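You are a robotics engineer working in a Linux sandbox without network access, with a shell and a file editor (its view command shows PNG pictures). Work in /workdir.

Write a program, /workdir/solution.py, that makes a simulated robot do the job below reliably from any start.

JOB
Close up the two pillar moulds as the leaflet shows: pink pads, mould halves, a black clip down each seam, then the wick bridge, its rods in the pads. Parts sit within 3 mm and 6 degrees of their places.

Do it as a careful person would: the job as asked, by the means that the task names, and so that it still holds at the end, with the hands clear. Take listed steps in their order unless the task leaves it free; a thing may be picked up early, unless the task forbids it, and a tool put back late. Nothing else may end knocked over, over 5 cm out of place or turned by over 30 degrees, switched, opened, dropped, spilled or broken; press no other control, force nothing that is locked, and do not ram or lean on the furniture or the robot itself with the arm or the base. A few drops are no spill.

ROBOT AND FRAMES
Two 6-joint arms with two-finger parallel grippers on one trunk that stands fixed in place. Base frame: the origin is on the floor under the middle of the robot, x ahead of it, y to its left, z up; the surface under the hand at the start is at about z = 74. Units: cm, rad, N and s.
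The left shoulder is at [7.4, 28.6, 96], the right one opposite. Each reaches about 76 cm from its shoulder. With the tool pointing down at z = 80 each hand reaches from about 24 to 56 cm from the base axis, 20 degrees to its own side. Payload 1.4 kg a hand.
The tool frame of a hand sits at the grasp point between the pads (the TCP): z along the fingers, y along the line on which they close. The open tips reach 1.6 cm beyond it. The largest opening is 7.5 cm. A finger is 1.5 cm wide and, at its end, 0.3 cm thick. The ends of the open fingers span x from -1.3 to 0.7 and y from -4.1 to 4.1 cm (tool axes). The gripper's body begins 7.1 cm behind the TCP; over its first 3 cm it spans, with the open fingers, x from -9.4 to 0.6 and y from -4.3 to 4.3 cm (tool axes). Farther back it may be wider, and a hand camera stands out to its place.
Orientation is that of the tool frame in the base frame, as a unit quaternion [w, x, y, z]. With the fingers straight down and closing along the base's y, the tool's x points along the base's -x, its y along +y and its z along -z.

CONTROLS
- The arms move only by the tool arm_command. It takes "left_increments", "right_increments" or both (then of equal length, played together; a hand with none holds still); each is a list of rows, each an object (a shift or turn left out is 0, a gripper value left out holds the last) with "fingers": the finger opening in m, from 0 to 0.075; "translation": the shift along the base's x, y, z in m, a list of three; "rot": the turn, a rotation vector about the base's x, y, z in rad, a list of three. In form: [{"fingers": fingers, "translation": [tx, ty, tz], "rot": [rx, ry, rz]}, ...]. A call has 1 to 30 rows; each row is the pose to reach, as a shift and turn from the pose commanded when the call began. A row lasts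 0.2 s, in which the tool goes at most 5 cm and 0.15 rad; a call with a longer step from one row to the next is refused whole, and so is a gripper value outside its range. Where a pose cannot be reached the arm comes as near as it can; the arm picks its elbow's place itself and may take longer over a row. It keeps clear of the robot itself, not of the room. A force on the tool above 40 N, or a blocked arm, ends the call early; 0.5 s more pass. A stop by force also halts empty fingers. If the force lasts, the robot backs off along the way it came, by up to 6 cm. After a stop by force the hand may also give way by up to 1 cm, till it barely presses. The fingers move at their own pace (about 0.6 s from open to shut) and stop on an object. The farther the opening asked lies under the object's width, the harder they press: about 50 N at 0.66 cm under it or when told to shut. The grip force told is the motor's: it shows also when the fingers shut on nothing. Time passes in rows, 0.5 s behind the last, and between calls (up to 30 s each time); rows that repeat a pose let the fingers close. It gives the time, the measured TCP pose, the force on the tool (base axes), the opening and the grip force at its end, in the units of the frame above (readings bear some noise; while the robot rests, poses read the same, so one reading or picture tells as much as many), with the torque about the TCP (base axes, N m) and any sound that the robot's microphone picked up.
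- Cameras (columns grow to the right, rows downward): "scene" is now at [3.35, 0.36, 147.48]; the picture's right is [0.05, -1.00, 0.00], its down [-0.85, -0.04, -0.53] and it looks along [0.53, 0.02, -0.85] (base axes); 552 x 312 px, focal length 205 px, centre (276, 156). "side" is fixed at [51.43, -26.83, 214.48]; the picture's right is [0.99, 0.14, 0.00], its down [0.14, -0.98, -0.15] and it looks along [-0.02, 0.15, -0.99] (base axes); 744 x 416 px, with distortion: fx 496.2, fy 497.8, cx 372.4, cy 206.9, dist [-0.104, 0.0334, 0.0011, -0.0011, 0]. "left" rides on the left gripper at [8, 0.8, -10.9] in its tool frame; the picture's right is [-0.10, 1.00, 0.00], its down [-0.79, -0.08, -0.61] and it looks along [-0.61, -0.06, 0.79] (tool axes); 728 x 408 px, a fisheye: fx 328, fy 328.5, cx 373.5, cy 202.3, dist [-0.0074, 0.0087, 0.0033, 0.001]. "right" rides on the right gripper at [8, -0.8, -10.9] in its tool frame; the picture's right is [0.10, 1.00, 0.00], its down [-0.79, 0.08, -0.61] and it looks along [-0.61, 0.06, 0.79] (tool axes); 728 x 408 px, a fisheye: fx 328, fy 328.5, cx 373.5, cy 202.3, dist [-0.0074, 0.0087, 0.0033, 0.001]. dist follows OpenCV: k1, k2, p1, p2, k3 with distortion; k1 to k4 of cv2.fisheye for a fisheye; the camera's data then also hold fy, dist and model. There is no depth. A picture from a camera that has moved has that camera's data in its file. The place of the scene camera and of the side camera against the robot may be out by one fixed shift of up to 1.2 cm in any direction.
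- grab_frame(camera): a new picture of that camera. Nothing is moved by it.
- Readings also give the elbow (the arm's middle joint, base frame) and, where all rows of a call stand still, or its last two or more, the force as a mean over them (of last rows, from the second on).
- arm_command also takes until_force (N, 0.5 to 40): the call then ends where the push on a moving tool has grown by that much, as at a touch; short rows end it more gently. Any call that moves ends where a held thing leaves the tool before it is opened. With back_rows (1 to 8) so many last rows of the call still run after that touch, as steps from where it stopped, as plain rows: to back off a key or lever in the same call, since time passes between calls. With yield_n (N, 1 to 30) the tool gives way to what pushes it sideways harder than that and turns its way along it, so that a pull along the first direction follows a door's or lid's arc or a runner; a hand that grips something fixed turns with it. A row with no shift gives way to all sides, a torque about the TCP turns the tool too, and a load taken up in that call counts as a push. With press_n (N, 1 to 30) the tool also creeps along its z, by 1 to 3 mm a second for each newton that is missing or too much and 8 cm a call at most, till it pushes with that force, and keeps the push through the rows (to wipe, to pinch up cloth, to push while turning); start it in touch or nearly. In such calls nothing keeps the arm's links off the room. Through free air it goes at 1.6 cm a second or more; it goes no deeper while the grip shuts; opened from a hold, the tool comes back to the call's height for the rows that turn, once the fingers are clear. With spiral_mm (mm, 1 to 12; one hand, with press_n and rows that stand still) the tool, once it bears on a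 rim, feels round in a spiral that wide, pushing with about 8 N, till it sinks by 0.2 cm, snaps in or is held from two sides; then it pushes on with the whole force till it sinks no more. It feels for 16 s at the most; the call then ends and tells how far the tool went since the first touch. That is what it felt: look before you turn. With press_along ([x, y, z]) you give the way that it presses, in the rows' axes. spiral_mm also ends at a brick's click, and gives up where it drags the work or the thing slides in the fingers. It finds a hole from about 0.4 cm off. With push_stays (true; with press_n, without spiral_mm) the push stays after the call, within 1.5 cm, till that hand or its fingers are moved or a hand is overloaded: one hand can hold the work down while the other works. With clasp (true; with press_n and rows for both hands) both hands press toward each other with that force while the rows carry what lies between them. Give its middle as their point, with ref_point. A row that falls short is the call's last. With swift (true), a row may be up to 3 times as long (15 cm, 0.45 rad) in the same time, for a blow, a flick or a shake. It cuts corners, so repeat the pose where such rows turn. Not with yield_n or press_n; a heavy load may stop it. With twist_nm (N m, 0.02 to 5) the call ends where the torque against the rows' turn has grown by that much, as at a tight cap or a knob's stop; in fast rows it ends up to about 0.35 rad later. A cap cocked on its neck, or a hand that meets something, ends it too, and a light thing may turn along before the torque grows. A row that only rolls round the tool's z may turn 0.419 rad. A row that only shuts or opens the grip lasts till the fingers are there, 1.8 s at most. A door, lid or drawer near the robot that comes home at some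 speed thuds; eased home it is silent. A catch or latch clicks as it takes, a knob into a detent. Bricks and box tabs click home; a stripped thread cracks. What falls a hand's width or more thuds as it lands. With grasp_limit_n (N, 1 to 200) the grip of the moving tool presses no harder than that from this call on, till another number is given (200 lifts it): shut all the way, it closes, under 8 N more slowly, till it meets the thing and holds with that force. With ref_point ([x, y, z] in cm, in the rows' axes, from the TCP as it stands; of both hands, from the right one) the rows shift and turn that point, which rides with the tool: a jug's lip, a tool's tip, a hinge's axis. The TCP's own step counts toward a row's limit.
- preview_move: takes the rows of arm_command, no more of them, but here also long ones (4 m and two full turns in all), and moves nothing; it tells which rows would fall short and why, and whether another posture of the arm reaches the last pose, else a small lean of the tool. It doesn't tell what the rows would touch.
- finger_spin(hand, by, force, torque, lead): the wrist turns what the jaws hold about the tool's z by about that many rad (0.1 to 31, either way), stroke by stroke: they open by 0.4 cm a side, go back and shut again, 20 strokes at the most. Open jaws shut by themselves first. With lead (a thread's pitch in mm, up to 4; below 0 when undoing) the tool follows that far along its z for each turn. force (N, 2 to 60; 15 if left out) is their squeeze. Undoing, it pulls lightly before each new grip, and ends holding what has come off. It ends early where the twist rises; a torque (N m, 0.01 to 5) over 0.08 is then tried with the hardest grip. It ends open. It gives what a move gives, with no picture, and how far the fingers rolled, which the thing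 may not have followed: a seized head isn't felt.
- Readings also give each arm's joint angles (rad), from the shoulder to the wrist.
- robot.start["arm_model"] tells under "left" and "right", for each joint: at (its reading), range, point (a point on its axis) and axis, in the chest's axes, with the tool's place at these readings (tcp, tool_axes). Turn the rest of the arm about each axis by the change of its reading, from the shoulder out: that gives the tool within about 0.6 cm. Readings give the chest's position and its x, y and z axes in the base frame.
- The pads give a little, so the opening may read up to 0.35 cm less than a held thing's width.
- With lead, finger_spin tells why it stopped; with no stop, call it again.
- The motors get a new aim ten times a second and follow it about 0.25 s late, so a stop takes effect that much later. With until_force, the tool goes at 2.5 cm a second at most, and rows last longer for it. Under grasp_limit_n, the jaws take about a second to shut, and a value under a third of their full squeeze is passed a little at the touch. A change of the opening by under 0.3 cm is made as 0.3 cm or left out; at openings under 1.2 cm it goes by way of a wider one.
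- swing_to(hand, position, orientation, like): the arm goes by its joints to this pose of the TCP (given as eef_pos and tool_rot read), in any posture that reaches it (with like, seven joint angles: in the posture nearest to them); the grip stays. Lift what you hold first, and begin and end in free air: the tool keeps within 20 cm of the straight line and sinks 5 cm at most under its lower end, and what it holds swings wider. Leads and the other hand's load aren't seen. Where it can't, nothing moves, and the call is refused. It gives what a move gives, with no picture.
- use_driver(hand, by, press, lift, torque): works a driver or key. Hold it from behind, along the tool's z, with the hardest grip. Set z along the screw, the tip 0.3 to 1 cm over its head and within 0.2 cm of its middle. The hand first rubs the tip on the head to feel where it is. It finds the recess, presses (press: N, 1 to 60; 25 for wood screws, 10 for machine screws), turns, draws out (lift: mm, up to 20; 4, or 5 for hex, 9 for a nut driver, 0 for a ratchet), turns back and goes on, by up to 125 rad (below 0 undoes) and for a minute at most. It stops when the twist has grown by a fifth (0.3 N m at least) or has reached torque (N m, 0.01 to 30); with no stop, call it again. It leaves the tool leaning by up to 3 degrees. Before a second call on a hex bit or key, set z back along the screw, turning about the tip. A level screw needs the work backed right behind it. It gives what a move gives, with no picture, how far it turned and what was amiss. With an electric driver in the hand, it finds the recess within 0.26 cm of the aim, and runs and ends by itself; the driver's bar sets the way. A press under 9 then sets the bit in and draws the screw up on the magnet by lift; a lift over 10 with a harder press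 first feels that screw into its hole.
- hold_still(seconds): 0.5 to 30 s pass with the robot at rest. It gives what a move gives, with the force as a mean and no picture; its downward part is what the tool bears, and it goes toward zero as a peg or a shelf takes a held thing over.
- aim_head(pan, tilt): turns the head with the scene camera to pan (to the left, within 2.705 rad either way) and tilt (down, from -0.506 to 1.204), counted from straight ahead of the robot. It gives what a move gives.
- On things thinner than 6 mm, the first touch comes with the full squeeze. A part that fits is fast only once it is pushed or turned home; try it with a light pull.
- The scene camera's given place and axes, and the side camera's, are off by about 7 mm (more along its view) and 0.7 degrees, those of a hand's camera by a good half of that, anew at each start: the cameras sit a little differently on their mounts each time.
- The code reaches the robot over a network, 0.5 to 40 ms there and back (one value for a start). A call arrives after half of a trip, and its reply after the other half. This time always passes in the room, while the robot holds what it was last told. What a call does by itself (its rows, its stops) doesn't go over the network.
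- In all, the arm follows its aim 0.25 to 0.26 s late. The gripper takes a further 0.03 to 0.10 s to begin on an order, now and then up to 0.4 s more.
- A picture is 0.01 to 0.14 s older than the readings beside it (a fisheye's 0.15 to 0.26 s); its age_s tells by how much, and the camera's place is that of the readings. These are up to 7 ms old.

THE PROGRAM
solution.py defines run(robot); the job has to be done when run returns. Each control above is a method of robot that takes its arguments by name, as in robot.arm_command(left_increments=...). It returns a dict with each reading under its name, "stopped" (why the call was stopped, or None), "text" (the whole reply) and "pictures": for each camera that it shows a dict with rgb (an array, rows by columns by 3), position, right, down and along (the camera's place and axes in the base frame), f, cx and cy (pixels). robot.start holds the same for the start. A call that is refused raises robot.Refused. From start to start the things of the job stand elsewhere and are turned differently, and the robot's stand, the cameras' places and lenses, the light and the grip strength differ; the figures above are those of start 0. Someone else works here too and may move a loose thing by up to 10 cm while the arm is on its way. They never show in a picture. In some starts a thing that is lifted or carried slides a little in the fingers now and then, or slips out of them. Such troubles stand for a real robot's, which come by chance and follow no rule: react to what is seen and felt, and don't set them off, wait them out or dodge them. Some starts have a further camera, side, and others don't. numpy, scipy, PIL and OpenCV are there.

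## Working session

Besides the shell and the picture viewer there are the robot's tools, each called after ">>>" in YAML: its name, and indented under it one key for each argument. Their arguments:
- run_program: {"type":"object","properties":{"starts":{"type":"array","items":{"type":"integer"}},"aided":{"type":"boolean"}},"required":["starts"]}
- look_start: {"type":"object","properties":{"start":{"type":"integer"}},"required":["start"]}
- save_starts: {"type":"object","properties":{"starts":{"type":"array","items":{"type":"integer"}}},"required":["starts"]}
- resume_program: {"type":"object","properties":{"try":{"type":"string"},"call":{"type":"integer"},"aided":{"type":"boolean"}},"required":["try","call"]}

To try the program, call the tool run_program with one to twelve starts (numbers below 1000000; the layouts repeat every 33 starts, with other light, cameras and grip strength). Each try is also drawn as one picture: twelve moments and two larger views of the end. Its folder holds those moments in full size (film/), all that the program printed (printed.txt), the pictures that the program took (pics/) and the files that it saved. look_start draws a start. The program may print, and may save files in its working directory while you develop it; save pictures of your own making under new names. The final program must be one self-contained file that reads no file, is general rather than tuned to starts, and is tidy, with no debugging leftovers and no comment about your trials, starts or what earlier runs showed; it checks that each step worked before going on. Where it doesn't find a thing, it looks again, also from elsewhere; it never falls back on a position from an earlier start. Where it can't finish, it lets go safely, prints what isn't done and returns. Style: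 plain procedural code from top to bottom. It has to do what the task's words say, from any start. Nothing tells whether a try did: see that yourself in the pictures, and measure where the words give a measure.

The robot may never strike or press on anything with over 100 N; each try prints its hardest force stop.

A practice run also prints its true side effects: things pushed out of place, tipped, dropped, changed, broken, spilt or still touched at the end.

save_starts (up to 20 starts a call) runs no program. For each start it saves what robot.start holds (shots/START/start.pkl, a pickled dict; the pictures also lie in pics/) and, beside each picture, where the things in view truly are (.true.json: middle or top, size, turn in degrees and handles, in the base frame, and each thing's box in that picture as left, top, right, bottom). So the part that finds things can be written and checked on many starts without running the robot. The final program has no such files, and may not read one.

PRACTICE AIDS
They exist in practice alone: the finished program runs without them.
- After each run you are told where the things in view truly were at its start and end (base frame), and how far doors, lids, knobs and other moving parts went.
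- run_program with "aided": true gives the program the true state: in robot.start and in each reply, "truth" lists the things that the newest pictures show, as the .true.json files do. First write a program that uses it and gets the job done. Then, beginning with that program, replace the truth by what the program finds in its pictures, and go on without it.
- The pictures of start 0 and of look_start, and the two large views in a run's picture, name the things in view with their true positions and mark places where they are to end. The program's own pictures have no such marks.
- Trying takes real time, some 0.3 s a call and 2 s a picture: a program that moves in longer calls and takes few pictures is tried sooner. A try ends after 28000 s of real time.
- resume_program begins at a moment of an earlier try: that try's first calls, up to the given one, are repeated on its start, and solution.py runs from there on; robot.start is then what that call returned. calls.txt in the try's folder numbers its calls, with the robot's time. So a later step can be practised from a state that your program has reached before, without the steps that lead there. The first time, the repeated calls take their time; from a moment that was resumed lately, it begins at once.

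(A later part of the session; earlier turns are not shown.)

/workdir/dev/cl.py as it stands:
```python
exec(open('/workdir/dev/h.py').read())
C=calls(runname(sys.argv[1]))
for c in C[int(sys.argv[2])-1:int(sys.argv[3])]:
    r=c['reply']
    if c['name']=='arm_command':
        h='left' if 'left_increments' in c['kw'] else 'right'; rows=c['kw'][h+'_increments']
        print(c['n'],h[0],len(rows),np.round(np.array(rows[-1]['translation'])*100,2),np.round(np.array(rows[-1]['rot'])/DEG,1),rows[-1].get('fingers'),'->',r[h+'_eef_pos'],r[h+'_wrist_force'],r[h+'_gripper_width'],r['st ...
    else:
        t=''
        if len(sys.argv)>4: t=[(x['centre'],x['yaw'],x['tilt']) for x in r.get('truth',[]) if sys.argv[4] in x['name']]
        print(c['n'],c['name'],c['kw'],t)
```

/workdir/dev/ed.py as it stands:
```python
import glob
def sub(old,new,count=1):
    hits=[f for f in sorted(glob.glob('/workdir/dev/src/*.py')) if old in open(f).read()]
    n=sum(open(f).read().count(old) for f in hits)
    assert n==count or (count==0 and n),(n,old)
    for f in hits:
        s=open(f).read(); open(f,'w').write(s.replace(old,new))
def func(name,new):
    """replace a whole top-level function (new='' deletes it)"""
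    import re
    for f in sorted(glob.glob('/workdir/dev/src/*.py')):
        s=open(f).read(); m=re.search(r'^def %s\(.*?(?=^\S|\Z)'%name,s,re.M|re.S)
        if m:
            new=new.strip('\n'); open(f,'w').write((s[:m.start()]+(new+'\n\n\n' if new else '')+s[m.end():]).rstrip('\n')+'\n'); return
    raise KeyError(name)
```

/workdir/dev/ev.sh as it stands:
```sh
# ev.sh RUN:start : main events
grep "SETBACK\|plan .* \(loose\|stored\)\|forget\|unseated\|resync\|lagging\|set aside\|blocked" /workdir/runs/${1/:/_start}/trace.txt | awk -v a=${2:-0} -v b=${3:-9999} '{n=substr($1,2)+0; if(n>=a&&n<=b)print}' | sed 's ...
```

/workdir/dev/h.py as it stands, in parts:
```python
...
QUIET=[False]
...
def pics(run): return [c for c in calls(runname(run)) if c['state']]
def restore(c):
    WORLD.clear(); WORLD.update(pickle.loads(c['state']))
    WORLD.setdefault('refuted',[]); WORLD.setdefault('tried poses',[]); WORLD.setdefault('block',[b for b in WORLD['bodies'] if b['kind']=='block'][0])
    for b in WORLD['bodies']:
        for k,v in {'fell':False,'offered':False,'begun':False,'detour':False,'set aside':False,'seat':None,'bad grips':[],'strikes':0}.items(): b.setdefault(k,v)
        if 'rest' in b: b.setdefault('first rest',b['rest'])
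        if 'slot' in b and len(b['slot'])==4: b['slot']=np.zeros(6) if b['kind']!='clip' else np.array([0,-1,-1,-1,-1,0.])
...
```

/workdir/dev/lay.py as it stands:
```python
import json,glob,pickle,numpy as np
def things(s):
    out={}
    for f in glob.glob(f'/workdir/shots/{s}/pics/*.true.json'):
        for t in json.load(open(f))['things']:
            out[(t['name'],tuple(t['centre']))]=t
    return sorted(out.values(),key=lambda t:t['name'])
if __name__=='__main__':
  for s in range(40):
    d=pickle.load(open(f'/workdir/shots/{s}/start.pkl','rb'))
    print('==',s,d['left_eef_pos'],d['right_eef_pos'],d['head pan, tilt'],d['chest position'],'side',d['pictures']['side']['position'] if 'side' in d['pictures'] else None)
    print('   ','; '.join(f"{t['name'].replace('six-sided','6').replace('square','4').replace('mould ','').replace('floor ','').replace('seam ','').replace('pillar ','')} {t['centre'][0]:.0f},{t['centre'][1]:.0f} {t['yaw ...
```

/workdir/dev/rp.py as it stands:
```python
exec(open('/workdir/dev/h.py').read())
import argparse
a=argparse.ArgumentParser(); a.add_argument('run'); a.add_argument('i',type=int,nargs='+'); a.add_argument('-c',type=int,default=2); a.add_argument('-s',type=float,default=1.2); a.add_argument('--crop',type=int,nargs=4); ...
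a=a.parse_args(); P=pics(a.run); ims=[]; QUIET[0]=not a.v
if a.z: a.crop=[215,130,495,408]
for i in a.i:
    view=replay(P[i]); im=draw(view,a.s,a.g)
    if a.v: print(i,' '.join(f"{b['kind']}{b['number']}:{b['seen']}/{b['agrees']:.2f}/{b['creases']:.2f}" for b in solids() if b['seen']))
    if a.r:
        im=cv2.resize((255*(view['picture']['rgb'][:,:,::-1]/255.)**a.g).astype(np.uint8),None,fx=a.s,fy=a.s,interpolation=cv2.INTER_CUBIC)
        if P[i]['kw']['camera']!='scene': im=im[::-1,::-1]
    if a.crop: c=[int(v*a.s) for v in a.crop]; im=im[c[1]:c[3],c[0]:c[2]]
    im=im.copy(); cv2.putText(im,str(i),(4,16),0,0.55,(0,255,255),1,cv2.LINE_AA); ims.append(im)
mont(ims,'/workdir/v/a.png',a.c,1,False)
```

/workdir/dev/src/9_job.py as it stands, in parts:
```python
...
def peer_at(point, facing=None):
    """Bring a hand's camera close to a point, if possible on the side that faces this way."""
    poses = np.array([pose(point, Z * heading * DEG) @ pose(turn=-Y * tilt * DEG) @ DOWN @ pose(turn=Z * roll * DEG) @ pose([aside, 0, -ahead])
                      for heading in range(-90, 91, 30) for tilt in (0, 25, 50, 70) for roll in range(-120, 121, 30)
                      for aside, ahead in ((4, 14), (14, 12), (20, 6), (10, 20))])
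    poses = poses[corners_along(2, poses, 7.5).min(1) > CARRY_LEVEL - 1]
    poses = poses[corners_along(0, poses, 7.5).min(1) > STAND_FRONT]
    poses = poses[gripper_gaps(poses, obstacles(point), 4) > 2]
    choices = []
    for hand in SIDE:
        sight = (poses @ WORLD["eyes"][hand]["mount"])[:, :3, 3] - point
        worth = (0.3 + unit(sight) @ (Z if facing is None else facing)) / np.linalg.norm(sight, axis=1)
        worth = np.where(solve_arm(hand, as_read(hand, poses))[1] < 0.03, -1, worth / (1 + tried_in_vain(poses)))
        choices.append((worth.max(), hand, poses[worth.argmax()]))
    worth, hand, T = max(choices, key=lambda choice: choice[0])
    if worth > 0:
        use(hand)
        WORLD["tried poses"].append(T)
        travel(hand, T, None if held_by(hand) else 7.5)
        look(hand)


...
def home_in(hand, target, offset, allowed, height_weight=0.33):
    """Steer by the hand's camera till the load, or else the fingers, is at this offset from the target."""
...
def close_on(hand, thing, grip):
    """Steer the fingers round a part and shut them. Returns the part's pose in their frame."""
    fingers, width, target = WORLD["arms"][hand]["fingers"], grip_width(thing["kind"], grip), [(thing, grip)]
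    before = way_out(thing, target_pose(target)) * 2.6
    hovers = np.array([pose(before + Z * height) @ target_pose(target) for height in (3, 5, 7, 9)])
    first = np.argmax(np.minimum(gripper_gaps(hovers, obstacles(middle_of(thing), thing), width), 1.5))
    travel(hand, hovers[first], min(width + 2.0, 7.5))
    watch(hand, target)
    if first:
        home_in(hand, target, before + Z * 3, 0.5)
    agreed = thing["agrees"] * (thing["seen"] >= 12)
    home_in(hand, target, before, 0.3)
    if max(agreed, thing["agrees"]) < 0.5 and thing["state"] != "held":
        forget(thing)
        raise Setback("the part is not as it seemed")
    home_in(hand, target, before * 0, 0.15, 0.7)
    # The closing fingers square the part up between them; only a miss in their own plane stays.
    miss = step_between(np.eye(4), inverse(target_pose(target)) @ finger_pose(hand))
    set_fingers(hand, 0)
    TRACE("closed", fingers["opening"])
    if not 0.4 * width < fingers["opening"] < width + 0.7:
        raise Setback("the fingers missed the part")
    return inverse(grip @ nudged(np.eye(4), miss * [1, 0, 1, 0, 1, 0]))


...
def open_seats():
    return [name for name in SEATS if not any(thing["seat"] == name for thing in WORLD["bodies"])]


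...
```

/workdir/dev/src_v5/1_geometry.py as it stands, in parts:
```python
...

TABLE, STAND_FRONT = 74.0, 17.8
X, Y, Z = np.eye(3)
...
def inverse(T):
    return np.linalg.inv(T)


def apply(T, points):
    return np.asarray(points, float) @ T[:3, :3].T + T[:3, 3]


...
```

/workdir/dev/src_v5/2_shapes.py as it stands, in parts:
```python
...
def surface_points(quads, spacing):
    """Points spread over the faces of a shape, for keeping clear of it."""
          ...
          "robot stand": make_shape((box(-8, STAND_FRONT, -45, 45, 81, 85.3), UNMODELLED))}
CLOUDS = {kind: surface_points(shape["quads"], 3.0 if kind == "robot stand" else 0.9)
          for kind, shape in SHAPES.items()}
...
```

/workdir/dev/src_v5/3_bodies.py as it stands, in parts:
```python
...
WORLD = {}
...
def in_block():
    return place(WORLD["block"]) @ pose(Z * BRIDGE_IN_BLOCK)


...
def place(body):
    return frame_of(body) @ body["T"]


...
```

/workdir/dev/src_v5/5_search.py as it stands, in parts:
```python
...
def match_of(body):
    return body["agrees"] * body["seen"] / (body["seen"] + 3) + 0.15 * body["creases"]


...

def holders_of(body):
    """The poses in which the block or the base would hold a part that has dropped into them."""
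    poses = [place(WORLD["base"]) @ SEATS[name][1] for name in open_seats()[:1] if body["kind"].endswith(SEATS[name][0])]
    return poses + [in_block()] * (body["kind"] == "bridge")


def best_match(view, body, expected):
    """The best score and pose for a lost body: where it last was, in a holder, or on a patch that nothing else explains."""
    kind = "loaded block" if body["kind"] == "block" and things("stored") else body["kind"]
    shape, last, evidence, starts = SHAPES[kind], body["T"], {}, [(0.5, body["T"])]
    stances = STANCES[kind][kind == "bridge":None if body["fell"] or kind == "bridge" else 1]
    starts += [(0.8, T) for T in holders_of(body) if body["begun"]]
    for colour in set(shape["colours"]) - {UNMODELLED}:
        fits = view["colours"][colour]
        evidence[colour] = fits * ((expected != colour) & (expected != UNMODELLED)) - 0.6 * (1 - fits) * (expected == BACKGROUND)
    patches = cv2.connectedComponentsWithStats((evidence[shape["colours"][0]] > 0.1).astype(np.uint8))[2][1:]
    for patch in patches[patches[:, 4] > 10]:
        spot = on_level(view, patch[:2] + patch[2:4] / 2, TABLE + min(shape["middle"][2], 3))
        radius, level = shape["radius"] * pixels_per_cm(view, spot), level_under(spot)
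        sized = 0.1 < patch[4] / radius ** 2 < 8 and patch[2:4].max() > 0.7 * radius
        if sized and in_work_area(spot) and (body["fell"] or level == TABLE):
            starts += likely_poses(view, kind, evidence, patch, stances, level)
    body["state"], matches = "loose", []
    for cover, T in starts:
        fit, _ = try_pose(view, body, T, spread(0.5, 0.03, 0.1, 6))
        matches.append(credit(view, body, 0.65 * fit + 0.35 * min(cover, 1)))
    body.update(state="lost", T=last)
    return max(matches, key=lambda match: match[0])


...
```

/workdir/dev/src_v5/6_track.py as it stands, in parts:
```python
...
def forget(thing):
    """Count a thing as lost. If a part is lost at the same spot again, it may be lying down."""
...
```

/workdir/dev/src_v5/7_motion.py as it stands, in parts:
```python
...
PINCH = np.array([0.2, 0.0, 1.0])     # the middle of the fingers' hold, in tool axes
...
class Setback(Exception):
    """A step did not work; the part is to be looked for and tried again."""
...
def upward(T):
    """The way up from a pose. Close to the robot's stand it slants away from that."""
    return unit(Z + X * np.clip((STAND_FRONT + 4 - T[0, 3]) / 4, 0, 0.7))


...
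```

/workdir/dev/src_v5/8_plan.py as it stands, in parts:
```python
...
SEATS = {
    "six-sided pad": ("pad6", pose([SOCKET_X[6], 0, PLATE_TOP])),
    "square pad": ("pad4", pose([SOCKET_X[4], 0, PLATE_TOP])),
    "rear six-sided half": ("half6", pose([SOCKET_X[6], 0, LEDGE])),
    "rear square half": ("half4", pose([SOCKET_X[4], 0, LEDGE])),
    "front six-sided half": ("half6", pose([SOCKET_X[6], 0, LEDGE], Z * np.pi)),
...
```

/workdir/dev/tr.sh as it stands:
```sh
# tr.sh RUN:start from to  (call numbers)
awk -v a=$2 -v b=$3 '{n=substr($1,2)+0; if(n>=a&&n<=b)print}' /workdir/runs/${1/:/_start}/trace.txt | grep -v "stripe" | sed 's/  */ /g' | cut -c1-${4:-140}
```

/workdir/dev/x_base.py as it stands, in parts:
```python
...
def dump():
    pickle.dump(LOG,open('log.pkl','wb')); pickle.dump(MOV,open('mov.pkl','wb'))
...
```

```bash
cd /workdir/dev; export OMP_NUM_THREADS=1; python - <<'E'
from ed import *
sub("TABLE, STAND_FRONT = 74.0, 17.8","TABLE, STAND_FRONT = 74.0, 16.7")
sub('''CLOUDS = {kind: surface_points(shape["quads"], 3.0 if kind == "robot stand" else 0.9)''','''CLOUDS = {kind: surface_points(shape["quads"], 3.0) + X if kind == "robot stand" else surface_points(shape["quads"], 0.9)''')
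sub("(STAND_FRONT + 4 - T[0, 3])","(STAND_FRONT + 5 - T[0, 3])")
sub("min(1) > STAND_FRONT]","min(1) > STAND_FRONT + 1]")
func("holders_of",'''
def holders_of(body):
    """The poses in which the block or the base would hold a part that has dropped into them."""
    seats = [place(WORLD["base"]) @ SEATS[name][1] for name in open_seats()[:1] if body["kind"].endswith(SEATS[name][0])]
    poses = [seat for seat in seats if body["fell"] and np.hypot(*(seat - place(body))[:2, 3]) < 3]
    return poses + [in_block()] * (body["kind"] == "bridge")
''')
sub('''for T in holders_of(body) if body["begun"]]''','''for T in holders_of(body)]''')
sub('''    agreed = thing["agrees"] * (thing["seen"] >= 12)
    home_in(hand, target, before, 0.3)
    if max(agreed, thing["agrees"]) < 0.5 and thing["state"] != "held":
        forget(thing)
        raise Setback("the part is not as it seemed")
''','''    seen, match = thing["seen"], match_of(thing)
    home_in(hand, target, before, 0.3)
    if max(match, match_of(thing)) < 0.5 and thing["state"] != "held":
        if max(seen, thing["seen"]) >= 12:
            forget(thing)
        raise Setback("the part is not to be seen between the fingers")
''')
E
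cat t_survey.py | head -20; for p in 0 81 83; do python rp.py 013:22 $p -v | grep -v stripe | tail -2 | cut -c1-250; done; sh ev.sh 013:1 | head -40
```

```text
exec(open('/workdir/dev/h.py').read())
import os
LOG=[]; TRACE=lambda *a: LOG.append(a); ims=[]; seen=set()
def first_calls(d,n):
    f=open(d+'/calls.pkl','rb'); return [pickle.load(f) for _ in range(n)]
def upgrade():
    WORLD.setdefault('refuted',[])
for d in sorted(glob.glob('/workdir/runs/01*_start*')):
    s=int(d.split('start')[1])
    if s in seen: continue
    seen.add(s); c=[c for c in first_calls(d,6) if c['state']][0]
    restore(c); upgrade(); t=time.time(); view=take_in('scene',c['reply']['pictures']['scene'],WORLD['joints']['scene']); t=time.time()-t
    tr=layout(s); errs=[(b['kind'],np.linalg.norm(error_to(b,tr)[0])) for b in things('loose')]
    sc=[float(a[2]) for a in LOG if a[0]=="search"]; LOG.clear()
    print(s,round(t,1),round(view["picture"]["f"]),sc,'lost',[b['kind'] for b in things('lost')],'wrong',[(k,round(e,1)) for k,e in errs if e>2.5])
    im=draw(view,0.7); ims.append(im)
mont(ims,'/workdir/v/a.png',4,1,False)
search unread clip 0.7 [ 20.2 -12.3  74. ]
0 base9:286/0.87/0.00 block10:63/0.99/0.83 pad611:48/0.97/0.28 pad412:50/0.99/0.42 half613:55/0.99/0.75 half414:67/0.98/0.00 half615:81/0.98/0.80 half416:55/0.98/0.65 unread clip18:21/0.92/0.23 unread clip19:19/0.99/0.24 unread clip20:28/0.92/0.32 br
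81 fingers4:99/0.52/0.25 fingers7:83/0.75/0.37 base9:243/0.64/0.93 half613:52/0.96/0.73 half414:57/0.96/0.67 half615:44/0.97/0.80 half416:13/0.95/0.92 clip17:29/0.94/0.51 clip19:20/0.98/0.00
83 fingers4:99/0.52/0.25 fingers7:86/0.73/0.46 base9:231/0.62/0.93 half613:26/0.90/0.55 half414:35/0.99/0.00 half615:41/0.98/0.79 half416:6/0.93/0.88 clip17:15/0.98/0.00
[4 p0] plan pad6 loose right tilt 56 extra 0.0 cost 12.62 direct 18.22 pick 6.56 seat 2.21 [ 47. -47.]
[4 p0] set aside half6 [58. 0.]
[4 p0] plan half6 loose right tilt 36 extra 0.0 cost 3.21 direct inf pick 0.0 seat 0.58 [ 42. -49.]
[24 p8] plan pad6 loose right tilt 56 extra 0.0 cost 8.28 direct 13.92 pick 2.26 seat 2.28 [53. -5.]
[37 p14] set aside half4 [ 45. -14.]
[37 p14] SETBACK no grip reaches it
[38 p14] lagging ((7.437274990567408), (0.16775681663756892))
[42 p15] SETBACK the hand meets something
[84 p32] plan half4 loose right tilt 0 extra 0.0 cost 1.97 direct 1000.0 pick 0.0 seat 0.0 [ 49. -42.]
[86 p33] forget half4 16
[89 p33] SETBACK something has been moved
[92 p34] plan pad4 loose right tilt 4 extra 0 cost 1.63 direct 1.63 pick 0.0 seat 1.62 None
[118 p45] set aside half6 [ 76. -14.]
[118 p45] plan half6 loose right tilt 64 extra 1.5 cost 5.89 direct 1008.74 pick 1.7 seat 0.58 [ 50. -43.]
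[146 p57] plan half6 loose left tilt 44 extra 0.2 cost 4.15 direct 4.48 pick 0.19 seat 0.85 [ 41. -16.]
[168 p65] plan half6 loose right tilt 40 extra 0.0 cost 2.02 direct 2.02 pick 0.03 seat 0.85 None
[197 p77] plan half4 loose right tilt 16 extra 0.0 cost 0.19 direct 0.19 pick 0.0 seat 0.0 None
[224 p88] plan half6 loose right tilt 8 extra 0.0 cost 2.36 direct 2.45 pick 0.0 seat 0.67 [ 40. -49.]
[243 p95] plan half6 loose right tilt 28 extra 0.0 cost 1.06 direct 1.06 pick 0.0 seat 1.06 None
[278 p110] plan half4 loose right tilt 32 extra 0.0 cost 2.49 direct 5.21 pick 0.0 seat 0.33 [ 39. -46.]
[297 p117] plan half4 loose right tilt 12 extra 0.0 cost 0.33 direct 0.33 pick 0.0 seat 0.33 None
[321 p127] plan clip loose right tilt 8 extra 0.0 cost 3.23 direct 6.42 pick 0.0 seat 1.7 [ 44. -41.]
[340 p134] plan clip loose right tilt 24 extra 0.0 cost 1.59 direct 1.59 pick 0.0 seat 1.59 None
[375 p150] plan clip loose right tilt 16 extra 0.0 cost 1.22 direct 1.22 pick 0.0 seat 1.22 None
[427 p174] plan clip loose right tilt 44 extra 0.0 cost 3.47 direct 3.47 pick 0.0 seat 3.47 None
[488 p202] plan unread clip loose right tilt 0 extra 0.0 cost 2.44 direct 1000.91 pick 0.0 seat 0.91 [ 32. -50.]
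[493 p203] SETBACK something has been moved
[493 p203] plan clip loose right tilt 0 extra 0.0 cost 2.49 direct 4.93 pick 0.0 seat 0.96 [ 32. -53.]
[513 p211] plan clip loose right tilt 8 extra 0.0 cost 1.07 direct 1.07 pick 0.0 seat 1.07 None
[548 p227] plan bridge stored left tilt 52 extra 0.4 cost 6.23 direct inf pick 0.2 seat 1.32 [ 32. -35.]
[578 p239] SETBACK the fingers missed the part
[586 p242] SETBACK the hand meets something
[594 p245] SETBACK the hand meets something
[602 p248] SETBACK the hand meets something
[614 p253] SETBACK the hand meets something
[622 p256] SETBACK the hand meets something
[630 p259] SETBACK the hand meets something
[638 p262] SETBACK the hand meets something
[646 p265] SETBACK the hand meets something
[654 p268] SETBACK the hand meets something
```

```bash
cd /workdir/dev; export OMP_NUM_THREADS=1; sh tr.sh 013:1 35 42 130;  python cl.py 013:1 556 568 "rod block" | cut -c1-200; sh tr.sh 013:1 556 570 130; python rp.py 013:1 231 232 233 234 -c 2 -s 1.0 >/dev/null
```

```text
[35 p13 t64] closed 4.22
[37 p14 t66] JOB six-sided pad
[37 p14 t66] plan pad6 held right tilt 0 extra 0 cost 7.54 direct 7.54 pick 0.0 seat 2.36 None
[37 p14 t66] set aside half4 [ 45. -14.]
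[37 p14 t66] JOB six-sided pad
[37 p14 t66] plan pad6 held right tilt 0 extra 0.0 cost 1007.54 direct 1007.54 pick 0.0 seat 2.36 None
[37 p14 t66] SETBACK no grip reaches it
[37 p14 t66] JOB six-sided pad
[37 p14 t66] plan pad6 held right tilt 0 extra 0 cost 7.54 direct 7.54 pick 0.0 seat 2.36 None
[38 p14 t74] lagging (np.float64(7.437274990567408), np.float64(0.16775681663756892))
[40 p15 t77] reconsider half6 15 110 0.93 110 0.94 0.68 0.1 0
[42 p15 t83] SETBACK the hand meets something
[42 p15 t83] JOB six-sided pad
[42 p15 t83] plan pad6 held right tilt 0 extra 0 cost 7.54 direct 7.54 pick 0.0 seat 2.29 None
556 l 9 [-0.1   0.08 -2.27] [ 1.  -0.3 -0.9] None -> [67.59, 18.05, 85.32] [-1.2, 0.0, 0.5] 3.59 None
557 grab_frame {'camera': 'left'} [([75.1, 11.8, 76.0], -37.0, 0)]
558 l 9 [-0.08 -0.04 -0.3 ] [-0.6  0.1  0.2] None -> [67.49, 17.99, 85.01] [-0.4, 0.3, 1.3] 3.59 None
559 grab_frame {'camera': 'left'} [([75.1, 11.8, 76.0], -37.0, 0)]
560 l 3 [0. 0. 0.] [0. 0. 0.] 0.0 -> [67.49, 17.98, 84.99] [0.9, -0.2, 2.1] 1.52 None
561 l 8 [0. 0. 4.] [0. 0. 0.] None -> [67.23, 18.03, 87.57] [-1.7, 0.2, -2.7] 1.52 None
562 grab_frame {'camera': 'left'} [([74.7, 12.0, 76.0], -37.0, 0)]
563 l 22 [-33.99 -42.08   0.12] [ -0.1  -0.8 -61.4] None -> [33.36, -24.12, 88.87] [2.2, -4.4, 1.0] 1.48 None
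564 grab_frame {'camera': 'left'} []
565 l 10 [ 0.19 -1.09 -3.45] [-2.5  0.5 -1.1] None -> [33.64, -25.41, 85.98] [-1.7, 1.5, -0.2] 1.48 None
566 grab_frame {'camera': 'left'} []
567 l 9 [-0.4   0.16 -0.49] [1.4 0.4 1.3] None -> [33.46, -25.48, 86.05] [-1.0, 0.1, 1.8] 1.48 None
568 grab_frame {'camera': 'left'} []
[557 p231 t843] miss [-0. 0. 0.] [-0.8 -0.4 -3. ] [-0.6 0.1 0.2]
[559 p232 t845] miss [-0. 0. 0.] [ 0.5 0.7 -0. ] [-0. 0.3 0.4]
[560 p232 t847] closed 1.52
[562 p233 t849] JOB wick bridge
[562 p233 t849] plan bridge held left tilt 0 extra 0.0 cost 4.71 direct inf pick 0.0 seat 1.25 [ 32. -35.]
[566 p235 t859] miss [0. 0. 0.7] [-2.6 3.7 -7.1] [1.4 0.4 1.3]
[568 p236 t861] miss [0. 0. 0.7] [-1.5 3.9 -6.9] [ 0.8 -0. 0.3]
[568 p236 t861] JOB wick bridge
[568 p236 t861] plan bridge held right tilt 20 extra 0.4 cost 2.55 direct 2.55 pick 0.0 seat 1.23 None
```

View /workdir/v/a.png

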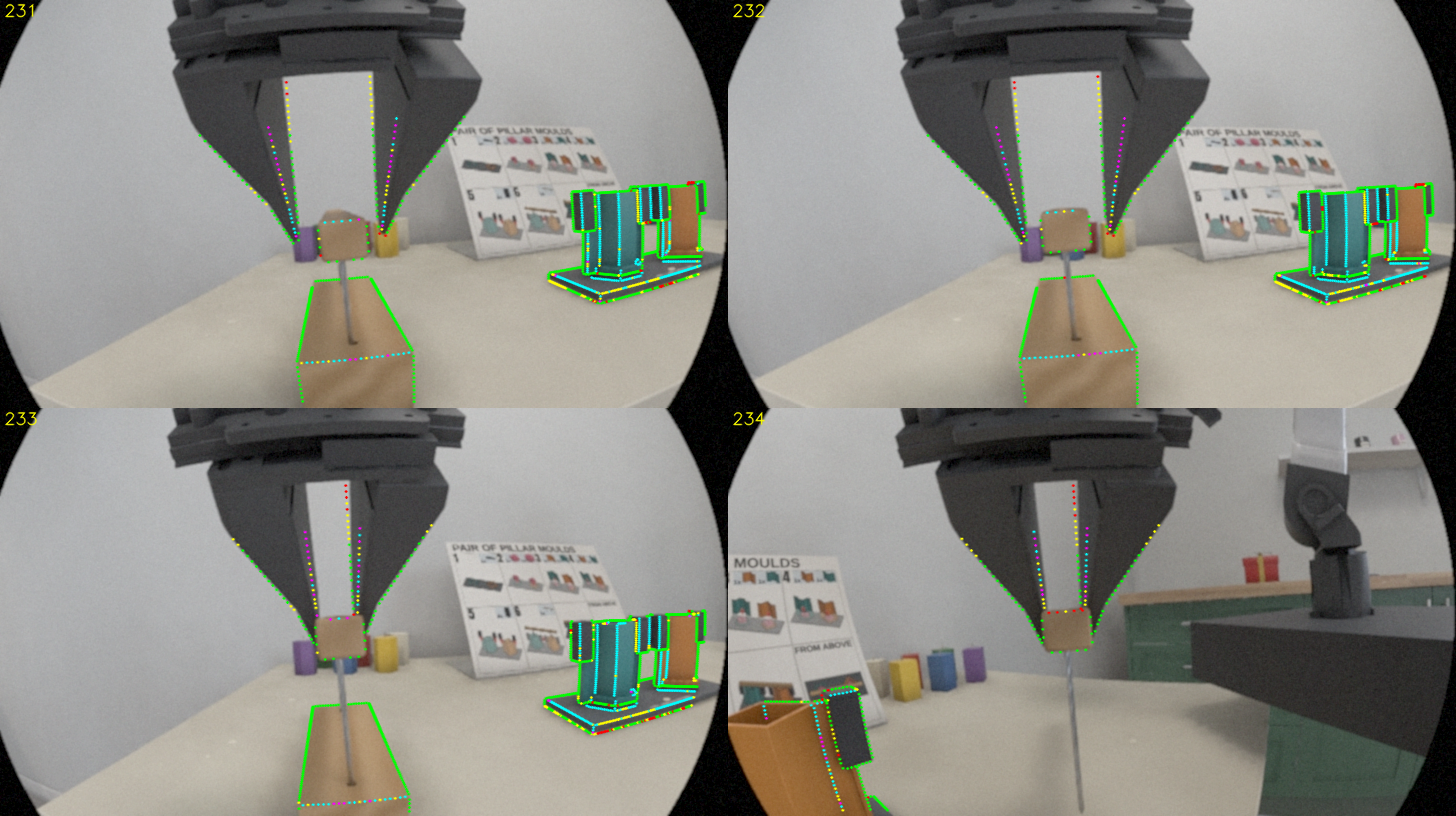

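```bash
cd /workdir/dev; export OMP_NUM_THREADS=1; sh tr.sh 013:1 569 588 130;  python cl.py 013:1 569 720 "rod block" | grep "\[(" | cut -c1-100 | awk '{k=$5 $6 $7; if(k!=p)print; p=k}'; python cl.py 013:1 569 586 "wick" | cut -c1-150; python rp.py 013:1 237 239 240 242 -c 2 -s 1.0 >/dev/null
```

```text
[572 p238 t869] miss [-0. -0. 2.6] [-0.7 -2. -2.8] [ 0.9 -0.3 -1.1]
[574 p239 t872] miss [-0. -0. 0.] [-0.9 -0.8 0.3] [-0.3 -0.1 -0. ]
[575 p239 t874] closed 0.0
[578 p239 t878] SETBACK the fingers missed the part
[578 p239 t878] JOB wick bridge
[578 p239 t878] plan bridge held left tilt 0 extra 0.0 cost 4.07 direct 5.68 pick 0.0 seat 1.26 [ 32. -35.]
[582 p241 t885] miss [0. 0. 0.7] [-2.3 3.4 -7.5] [0.7 0.5 0.8]
[584 p242 t888] miss [0. 0. 0.7] [-1.8 4.8 -6.9] [1.6 0.5 0.1]
[586 p242 t892] SETBACK the hand meets something
[586 p242 t892] JOB wick bridge
[586 p242 t892] plan bridge held left tilt 0 extra 0.0 cost 4.08 direct 6.58 pick 0.0 seat 1.22 [ 32. -35.]
709 grab_frame {'camera': 'left'} [([74.4, 12.1, 76.0], -37.0, 0)]
714 grab_frame {'camera': 'left'} [([53.3, -38.3, 76.6], -55.0, 4)]
569 r 20 [ 8.12  2.22 -9.9 ] [  4.8   1.8 123.9] 0.0358 -> [30.19, -44.3, 91.63] [-0.2, 0.3, 0.3] 3.55 None
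570 grab_frame {'camera': 'right'} [([32.1, -35.0, 79.6], -100.0, 4)]
571 r 10 [ 0.51  1.   -2.75] [ 2.8 -1.1 -0.8] None -> [30.67, -43.29, 88.97] [-0.5, 0.8, 0.9] 3.55 None
572 grab_frame {'camera': 'right'} [([32.1, -35.0, 79.6], -100.0, 4)]
573 r 10 [-0.07 -0.19 -2.88] [ 0.9 -0.3 -1.1] None -> [30.68, -43.48, 86.07] [0.0, 0.7, 0.7] 3.55 None
574 grab_frame {'camera': 'right'} [([32.1, -35.0, 79.6], -100.0, 4)]
575 r 3 [0. 0. 0.] [0. 0. 0.] 0.0 -> [30.67, -43.42, 86.04] [-0.1, 0.4, 0.9] 0.0 None
576 r 3 [0.04 0.1  0.23] [ 0.  -0.1  0.1] None -> [30.67, -43.36, 86.04] [-0.4, 1.1, -0.1] 0.0 None
577 r 3 [0. 0. 0.] [0. 0. 0.] 0.0358 -> [30.67, -43.33, 86.04] [-1.8, 1.0, -0.1] 3.59 None
578 r 7 [-0.04 -0.03  3.5 ] [0. 0. 0.] None -> [30.63, -43.31, 89.33] [-0.6, -0.3, -0.9] 3.59 None
579 l 10 [-0.05 -0.23  4.36] [0.1 0.1 0.4] None -> [33.06, -25.18, 88.96] [1.6, -1.5, -0.1] 1.48 None
580 grab_frame {'camera': 'left'} [([31.8, -34.5, 82.1], -98.0, 7)]
581 l 10 [ 0.29 -0.26 -3.46] [-1.6 -0.6 -0.9] None -> [33.5, -25.6, 86.12] [-0.2, 0.1, 0.6] 1.48 None
582 grab_frame {'camera': 'left'} [([32.2, -35.1, 79.6], -100.0, 4)]
583 l 9 [-0.28  0.24 -0.64] [0.7 0.5 0.8] None -> [33.44, -25.63, 85.94] [0.1, 1.2, 0.5] 1.48 None
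584 grab_frame {'camera': 'left'} [([32.2, -35.2, 79.6], -99.0, 4)]
585 l 9 [-0.12  0.19 -0.42] [1.6 0.5 0.1] None -> [33.31, -25.61, 86.18] [0.1, 0.5, 1.3] 1.48 None
586 l 4 [ 0.24 -0.43  1.62] [-2.1 -0.5 -0.5] None -> [33.28, -25.66, 86.28] [4.7, -4.4, -0.9] 1.48 None
```

View /workdir/v/a.png

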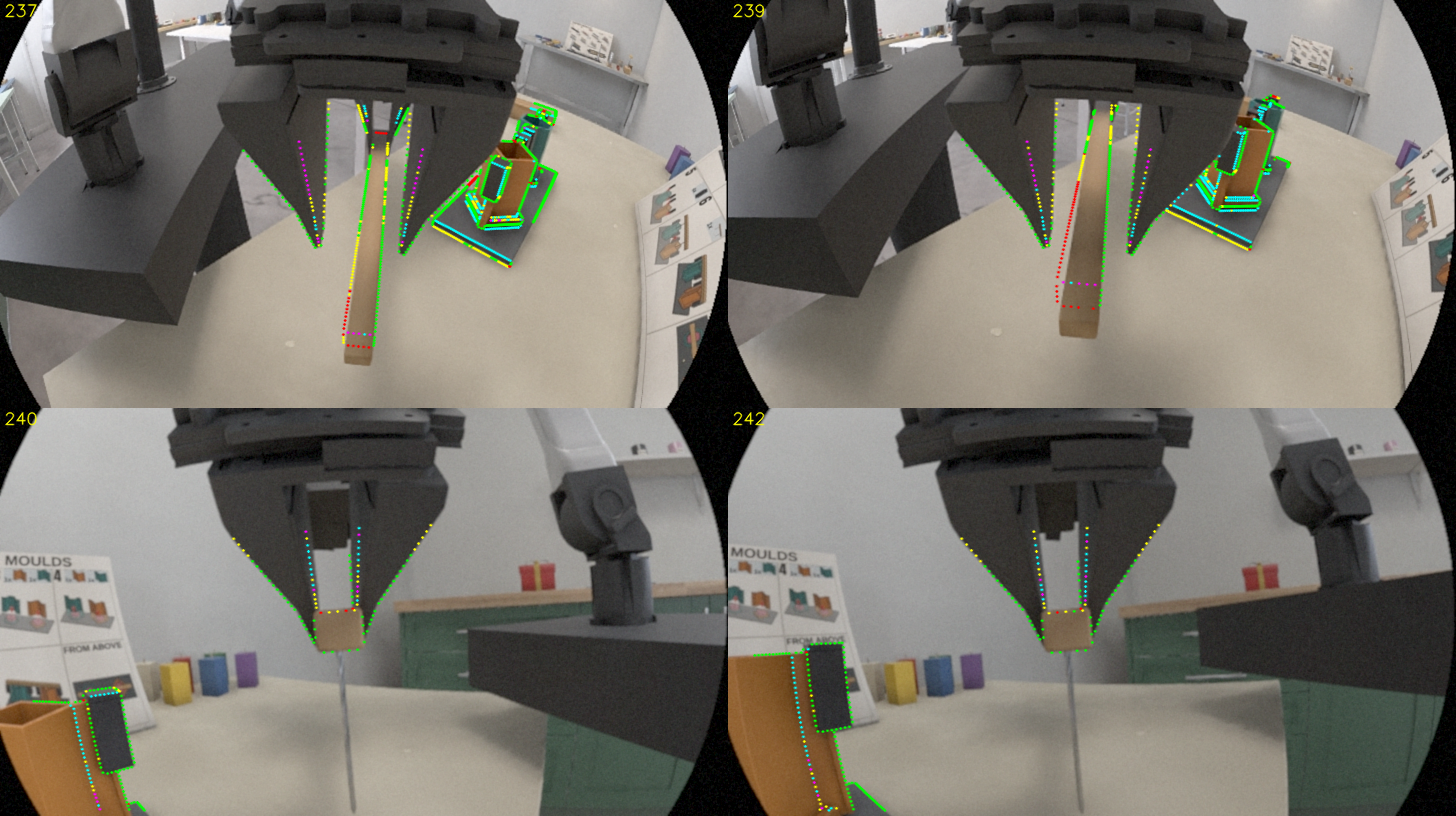

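```bash
cd /workdir/dev; export OMP_NUM_THREADS=1; for s in 12 29; do n=$(grep "SETBACK stopped" ../runs/013_start$s/trace.txt | head -1 | cut -d' ' -f1 | tr -d '['); sh ev.sh 013:$s $((n-20)) $((n+5)) | head -5; python cl.py 013:$s $((n-4)) $((n+3)) wick | cut -c1-140; done; sh ev.sh 013:26 380; n=$(grep "JOB wick" ../runs/013_start26/trace.txt | head -1 | cut -d' ' -f1 | tr -d '['); sh tr.sh 013:26 $((n+8)) $((n+50)) 120
```

```text
[350 p143] plan bridge stored left tilt 4 extra 0.0 cost 0.88 direct 0.88 pick 0.0 seat 0.88 None
[360 p147] SETBACK stopped in row 6 (left hand): the held thing left the tool; the commanded pose is now the measured on
[360 p147] SETBACK the part slipped out of the fingers
[363 p148] plan bridge stored left tilt 4 extra 0.0 cost 0.9 direct 0.9 pick 0.0 seat 0.9 None
356 grab_frame {'camera': 'left'} [([41.1, 46.4, 79.7], 9.0, 2)]
357 l 9 [-0.29 -0.12 -0.2 ] [-0.2 -0.6  0.3] None -> [41.27, 47.18, 85.45] [-0.5, -0.6, 1.1] 3.54 None
358 grab_frame {'camera': 'left'} [([41.1, 46.4, 79.7], 9.0, 2)]
359 l 3 [0. 0. 0.] [0. 0. 0.] 0.0 -> [41.3, 47.16, 85.38] [-0.4, -0.1, 0.1] 1.5 None
360 l 8 [0. 0. 4.] [0. 0. 0.] None -> [41.22, 47.08, 88.29] [0.0, 0.1, 0.2] 0.0 stopped in row 6 (left hand): the held thing left the tool; 
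361 l 10 [-19.15  -0.54  13.05] [ 6.  -9.8 42.2] None -> [22.2, 46.58, 101.33] [1.2, -0.2, 0.4] 0.0 None
362 aim_head {'pan': 0.0, 'tilt': 1.0} [([41.1, 46.4, 79.7], 9.0, 2)]
363 grab_frame {'camera': 'scene'} [([41.1, 46.4, 79.7], 9.0, 2)]
[296 p122] plan bridge stored left tilt 4 extra 0.0 cost 0.85 direct 0.85 pick 0.0 seat 0.85 None
[306 p126] SETBACK stopped in row 4 (left hand): the held thing left the tool; the commanded pose is now the measured on
[306 p126] SETBACK the part slipped out of the fingers
[309 p127] plan bridge loose left tilt -28 extra 0.4 cost inf direct inf pick 4.0 seat 0.79 None
[309 p127] SETBACK no grip reaches it
302 grab_frame {'camera': 'left'} [([46.3, 39.4, 79.7], -21.0, 2)]
303 l 3 [0. 0. 0.] [0. 0. 0.] 0.0 -> [46.75, 39.72, 85.12] [-2.9, 0.3, 0.3] 1.5 None
304 l 8 [0. 0. 4.] [0. 0. 0.] None -> [46.71, 39.71, 88.22] [-0.3, 0.7, -2.1] 1.5 None
305 grab_frame {'camera': 'left'} [([46.2, 39.5, 82.8], -21.0, 2)]
306 l 16 [-11.8  -32.07   9.66] [ -0.2  -1.9 -78.9] None -> [46.44, 39.18, 96.7] [-0.1, 0.3, 0.7] 0.0 stopped in row 4 (left hand): the held
307 l 13 [-24.37   7.36   4.64] [  1.  -11.3  69.4] None -> [22.08, 46.36, 101.39] [1.0, 1.7, 1.2] 0.0 None
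308 aim_head {'pan': 0.0, 'tilt': 1.0} [([56.2, 59.0, 74.8], -38.0, 90)]
309 grab_frame {'camera': 'scene'} [([56.2, 59.0, 74.8], -38.0, 90)]
[394 p163] SETBACK the hand meets something
[474 p196] SETBACK it doesn't go in
[474 p196] SETBACK no grip reaches it
[514 p214] SETBACK it doesn't sit right
[514 p214] plan bridge loose right tilt 4 extra 0.0 cost 1.71 direct 1.71 pick 0.78 seat 0.86 None
[367 p151 t567] miss [-0. 0. 0.] [2. 0.8 1.2] [-0.1 0. -0.1]
[369 p152 t570] miss [-0. 0. 0.] [-2.7 0.7 -2.9] [-0.1 0.4 0.3]
[371 p153 t572] miss [-0. 0. 0.] [ 1.5 -0.3 -0.2] [0.4 0. 0. ]
[372 p153 t574] closed 1.5
[374 p154 t576] JOB wick bridge
[374 p154 t576] plan bridge held left tilt 0 extra 0.0 cost 1.05 direct 1.05 pick 0.0 seat 0.88 None
[378 p156 t584] slid bridge 0.76 0.86 93 [ 0.3 5.8 5.5 -3.8 0. 0.6]
[378 p156 t584] miss [-0. -0. 9.8] [-7.1 -4.2 5.8] [-3.3 1.9 0.8]
[380 p157 t587] miss [-0. -0. 9.8] [-0.2 4.2 -1.3] [ 1.4 -0.6 -0.3]
[382 p158 t590] miss [-0. -0. 5.] [-3.2 2.7 2.7] [ 0.2 0.2 -0.7]
[384 p159 t592] miss [-0. -0. 2.3] [ 2.3 -6.5 -2.8] [-2.8 -0.2 0.8]
[386 p160 t595] miss [-0. -0. 2.3] [-1.9 1.4 0.1] [-0. 0.3 0.1]
[388 p161 t598] miss [-0. -0. 2.3] [ 0.3 -1.7 0.9] [ 0.1 -0.3 -0.2]
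[390 p162 t600] pressed 0 [ 0.9 -5.3 8. ] [-3. -0.1 1. ] [ 0.4 -0.1 0.3]
[392 p163 t603] miss [0. 0. 0.5] [ 3.2 1.3 -7.1] [ 0.6 -0.2 0.1]
[394 p163 t607] SETBACK the hand meets something
[394 p163 t607] JOB wick bridge
[394 p163 t607] plan bridge held left tilt 0 extra 0.0 cost 0.93 direct 0.93 pick 0.0 seat 0.9 None
[398 p165 t612] miss [ 0. -0. 9.8] [-0.4 -0.8 -1.7] [ 0.1 0.1 -0.3]
[400 p166 t615] miss [ 0. -0. 5.] [-2.8 2.4 1. ] [ 0.4 0.1 -0.1]
[402 p167 t618] miss [ 0. -0. 2.3] [ 0. -5.7 -0.9] [-3. -0.3 0.4]
[404 p168 t621] miss [ 0. -0. 2.3] [0.3 2.9 0.7] [ 2.4 -0. -0.4]
[406 p169 t624] miss [ 0. -0. 2.3] [ 0.7 -4.8 0.5] [-2.7 -0. 0.7]
[408 p170 t626] miss [ 0. -0. 2.3] [-0.5 -0.8 -0.8] [-0.1 0.1 0.1]
```

```bash
cd /workdir/dev; export OMP_NUM_THREADS=1; grep "plan bridge stored" ../runs/013_start26/trace.txt;  python cl.py 013:26 374 516 "wick" | grep grab | awk '{printf "%s:%s%s%s%s%s ", $1,$5,$6,$7,$8,$9}' | tr -d '[]()' | fold -w 200; echo; sh tr.sh 013:26 409 516 120 | grep "pressed\|seated"; python rp.py 013:26 155 159 160 163 -c 4 -s 1.3 --crop 220 60 520 408 >/dev/null
```

```text
[358 p147 t551] plan bridge stored left tilt 4 extra 0.0 cost 0.89 direct 0.89 pick 0.0 seat 0.89 None
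374:50.1,38.1,83.1,31.0,2 376:33.3,4.4,93.1,-81.0,3 378:34.2,4.3,90.8,-82.0,1 380:33.6,4.3,91.5,-81.0,4 382:34.1,4.1,86.4,-81.0,5 384:33.7,4.4,84.3,-82.0,6 386:34.0,4.0,84.0,-81.0,5 388:33.9,4.2,83.9,
-81.0,5 390:33.9,4.1,82.5,-81.0,5 392:33.5,4.2,82.9,-82.0,5 396:33.2,4.6,93.5,-82.0,4 398:33.6,4.6,91.5,-81.0,2 400:34.1,4.1,86.6,-82.0,5 402:33.9,4.3,84.1,-82.0,6 404:33.8,4.2,83.8,-82.0,5 406:33.8,4
.3,84.0,-82.0,5 408:33.9,4.1,84.1,-81.0,5 410:34.0,3.9,82.6,-81.0,5 413:34.0,3.9,82.6,-81.0,4 416:34.1,3.7,84.3,-82.0,5 418:33.9,3.7,84.1,-82.0,5 420:33.9,3.7,82.9,-82.0,5 423:33.9,3.7,82.9,-82.0,4 42
6:34.1,4.7,84.1,-81.0,5 428:33.7,4.8,83.7,-82.0,5 430:33.9,4.7,82.9,-82.0,5 433:33.9,4.7,82.9,-82.0,4 436:34.4,4.1,84.3,-82.0,5 438:34.3,4.4,84.0,-82.0,5 440:34.5,4.2,82.1,-82.0,5 443:34.5,4.0,81.7,-8
2.0,4 446:33.7,4.2,84.7,-82.0,5 448:33.5,4.3,83.9,-82.0,5 450:33.5,4.2,83.0,-82.0,5 453:33.5,4.1,82.9,-82.0,4 456:34.1,3.3,84.0,-82.0,5 458:34.1,3.1,84.2,-82.0,5 460:33.9,3.3,83.6,-82.0,5 462:34.0,3.3
,82.9,-82.0,5 465:34.0,3.2,82.9,-82.0,4 468:33.8,5.3,83.9,-82.0,5 470:33.7,5.3,82.9,-82.0,5 473:33.8,5.3,82.9,-82.0,4 476:33.5,4.8,93.3,-82.0,4 478:33.4,4.5,91.6,-81.0,2 480:34.0,4.3,86.4,-82.0,5 482:
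34.0,4.2,84.0,-82.0,5 484:33.8,4.3,84.1,-82.0,5 486:33.9,4.2,82.9,-82.0,5 489:33.9,4.2,82.9,-82.0,4 492:34.1,3.5,84.0,-82.0,5 494:33.9,3.8,83.9,-82.0,5 496:34.1,3.9,82.6,-82.0,5 498:34.2,4.1,82.1,-82.
0,4 500:34.2,4.1,82.1,-82.0,4 502:34.2,4.0,82.2,-82.0,4 504:34.2,4.1,82.1,-81.0,4 506:34.3,4.1,81.8,-82.0,4 508:34.1,4.0,82.3,-82.0,4 510:34.3,4.1,81.6,-82.0,4 514:34.3,4.3,81.3,-81.0,2 
[410 p171 t629] pressed 0 [ 1.4 -7. 9.5] [-2.6 -0.2 0.7] [ 1.9 -1.2 3. ]
[413 p172 t635] pressed 0.4 [ 1.8 -7.6 9.2] [-3.1 -0.6 0.9] [-2.1 1.2 3.4]
[420 p175 t645] pressed 0 [ 0.7 -6.7 12.1] [-0.5 -0.2 0. ] [ 3.5 -2.8 5.7]
[423 p176 t651] pressed 0.4 [ 1.6 -6.9 12.5] [-0.7 -0.5 -0.2] [-0.7 1.9 2.9]
[430 p179 t661] pressed 0 [ 0.4 4.1 12.8] [-0. -0.3 0.1] [ 1.6 -0.9 3.8]
[433 p180 t667] pressed 0.4 [ 1.6 3.2 12.5] [-0.3 -0.8 -0.4] [-0.6 0.5 2.3]
[440 p183 t676] pressed 0 [ 6.7 -0.1 5.1] [ 0.5 -0.4 -0.1] [-0.1 0.4 0.1]
[443 p184 t682] pressed 0.4 [ 6.9 -3.2 0.8] [ 0. -0.8 -0. ] [-1.3 2. -0.5]
[450 p187 t692] pressed 0 [-3.7 -1.2 13. ] [-0.1 0.1 -0.1] [ 2.2 -0.3 3.4]
[453 p188 t698] pressed 0.4 [-3. -2.2 12.3] [-0.4 -0.6 -0. ] [-1.5 1.7 4.5]
[462 p192 t711] pressed 0 [ 1.6 -10.8 12.9] [-0. -0.1 0.4] [ 3.5 -1.6 4.7]
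[465 p193 t717] pressed 0.4 [ 2.3 -10.9 13. ] [-0.5 -0.8 0.3] [-2. 2.5 4. ]
[470 p195 t724] pressed 0 [-0.9 10. 12.4] [-0.2 -0.3 0.2] [0.2 0.9 3.4]
[473 p196 t730] pressed 0.4 [-0.3 9.7 12.5] [-0.5 -0.6 0.2] [-0.2 0.6 3.8]
[486 p202 t757] pressed 0 [ 0.8 -0.7 13.1] [-0.1 -0.4 -0. ] [ 2.3 -3.3 5.8]
[489 p203 t763] pressed 0.4 [ 1.2 -1.3 12.4] [-0.6 -0.6 -0.1] [-2.7 2.5 3.3]
[496 p206 t773] pressed 0 [ 2.3 -4.2 9.3] [-0.1 -0.3 0.3] [-0.1 0.3 1.2]
[510 p213 t791] pressed 0.0 [ 4.9 -2.3 0.4] [-0.6 -0.9 0.1] [1.9 0.4 3.5]
[514 p214 t797] seated bridge [-0. 3.6 -0.1 0.3 -0.3 -0.3] 85 0.91
```

View /workdir/v/a.png

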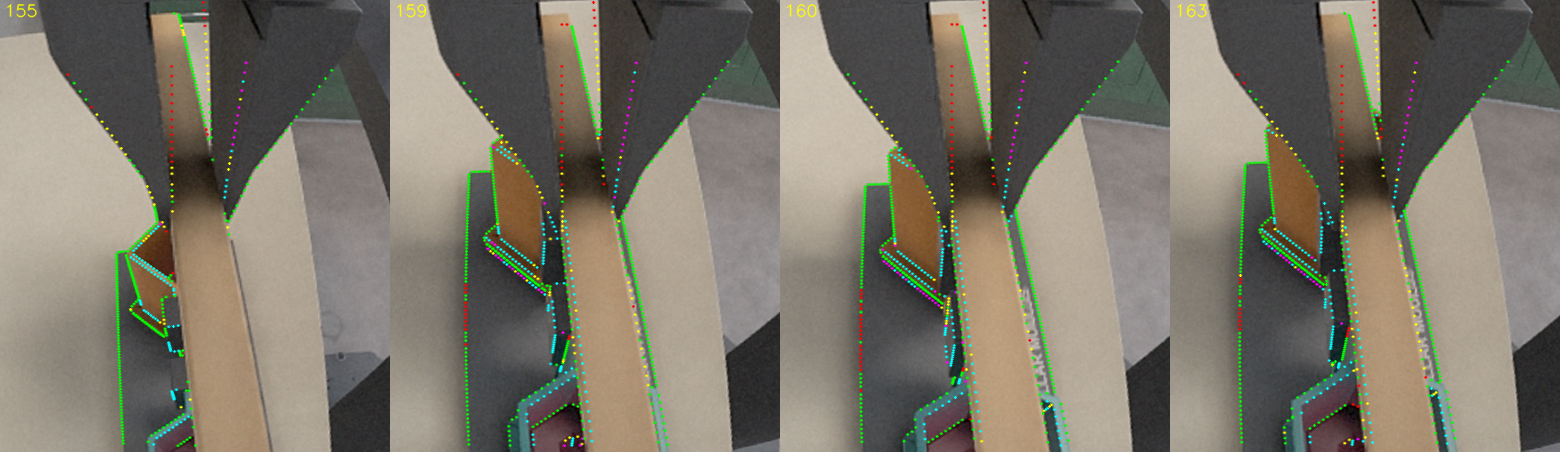

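```bash
cd /workdir/dev; export OMP_NUM_THREADS=1; cat > t_br.py <<'E'
exec(open('/workdir/dev/h.py').read())
import os
QUIET[0]=True
out=[]
for run in sorted(os.listdir('/workdir/runs')):
    if run[:3] not in sys.argv[1:]: continue
    P=pics(run); rows=[]
    for i,c in enumerate(P[:-1]):
        if i<100: continue
        restore(c); b=WORLD['bodies'][-1]
        if b['state']=='held' and c['kw']['camera']!='scene':
            t=[x for x in c['reply']['truth'] if x['name']=='wick bridge']
            if t: rows.append((i,t[0]['tilt'],inverse(b['first rest']))); out.append((run,i,c))
    if rows:
        g=rows[0][2]; p=apply(g,PINCH); s=np.sign(g[0,0])
        print(run,'along',round(p[0]*s),'tilt',round(np.degrees(np.arcsin(-g[0,2]*s))),'n',len(rows),rows[0][0],''.join(str(min(9,r[1])) for r in rows)[:40])
pickle.dump(out,open('/tmp/br.pkl','wb'))
E
python t_br.py 012 013
```

```text
012_start1 along 9 tilt 52 n 17 194 33111111321111101
012_start10 along 0 tilt 16 n 25 169 2764264573530000060000000
012_start11 along 0 tilt 4 n 8 129 25401010
012_start13 along 0 tilt -8 n 9 176 175100000
012_start14 along 0 tilt 4 n 8 151 11010000
012_start16 along 6 tilt 28 n 9 178 131110101
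012_start17 along 0 tilt 35 n 2 209 15
012_start18 along 0 tilt -1 n 12 173 242131011110
012_start25 along 9 tilt 20 n 17 182 21111111211111101
012_start4 along 0 tilt -8 n 10 185 2751111111
013_start1 along 9 tilt 52 n 58 233 2844444744644554545446445435445445445446
013_start12 along 0 tilt 4 n 10 153 2322111111
013_start17 along 6 tilt 11 n 10 156 1840110010
013_start20 along 6 tilt 12 n 12 131 233111111111
013_start21 along 0 tilt 12 n 11 161 14410000000
013_start22 along 0 tilt 4 n 11 164 11011111111
013_start23 along 0 tilt -1 n 9 160 297210100
013_start24 along 0 tilt 4 n 8 143 12000000
013_start26 along 0 tilt 4 n 68 154 2314565555425655554555455545554555455554
013_start28 along 0 tilt 12 n 9 146 111111010
013_start29 along 0 tilt 4 n 1 126 2
013_start30 along 0 tilt 8 n 8 158 15310010
```

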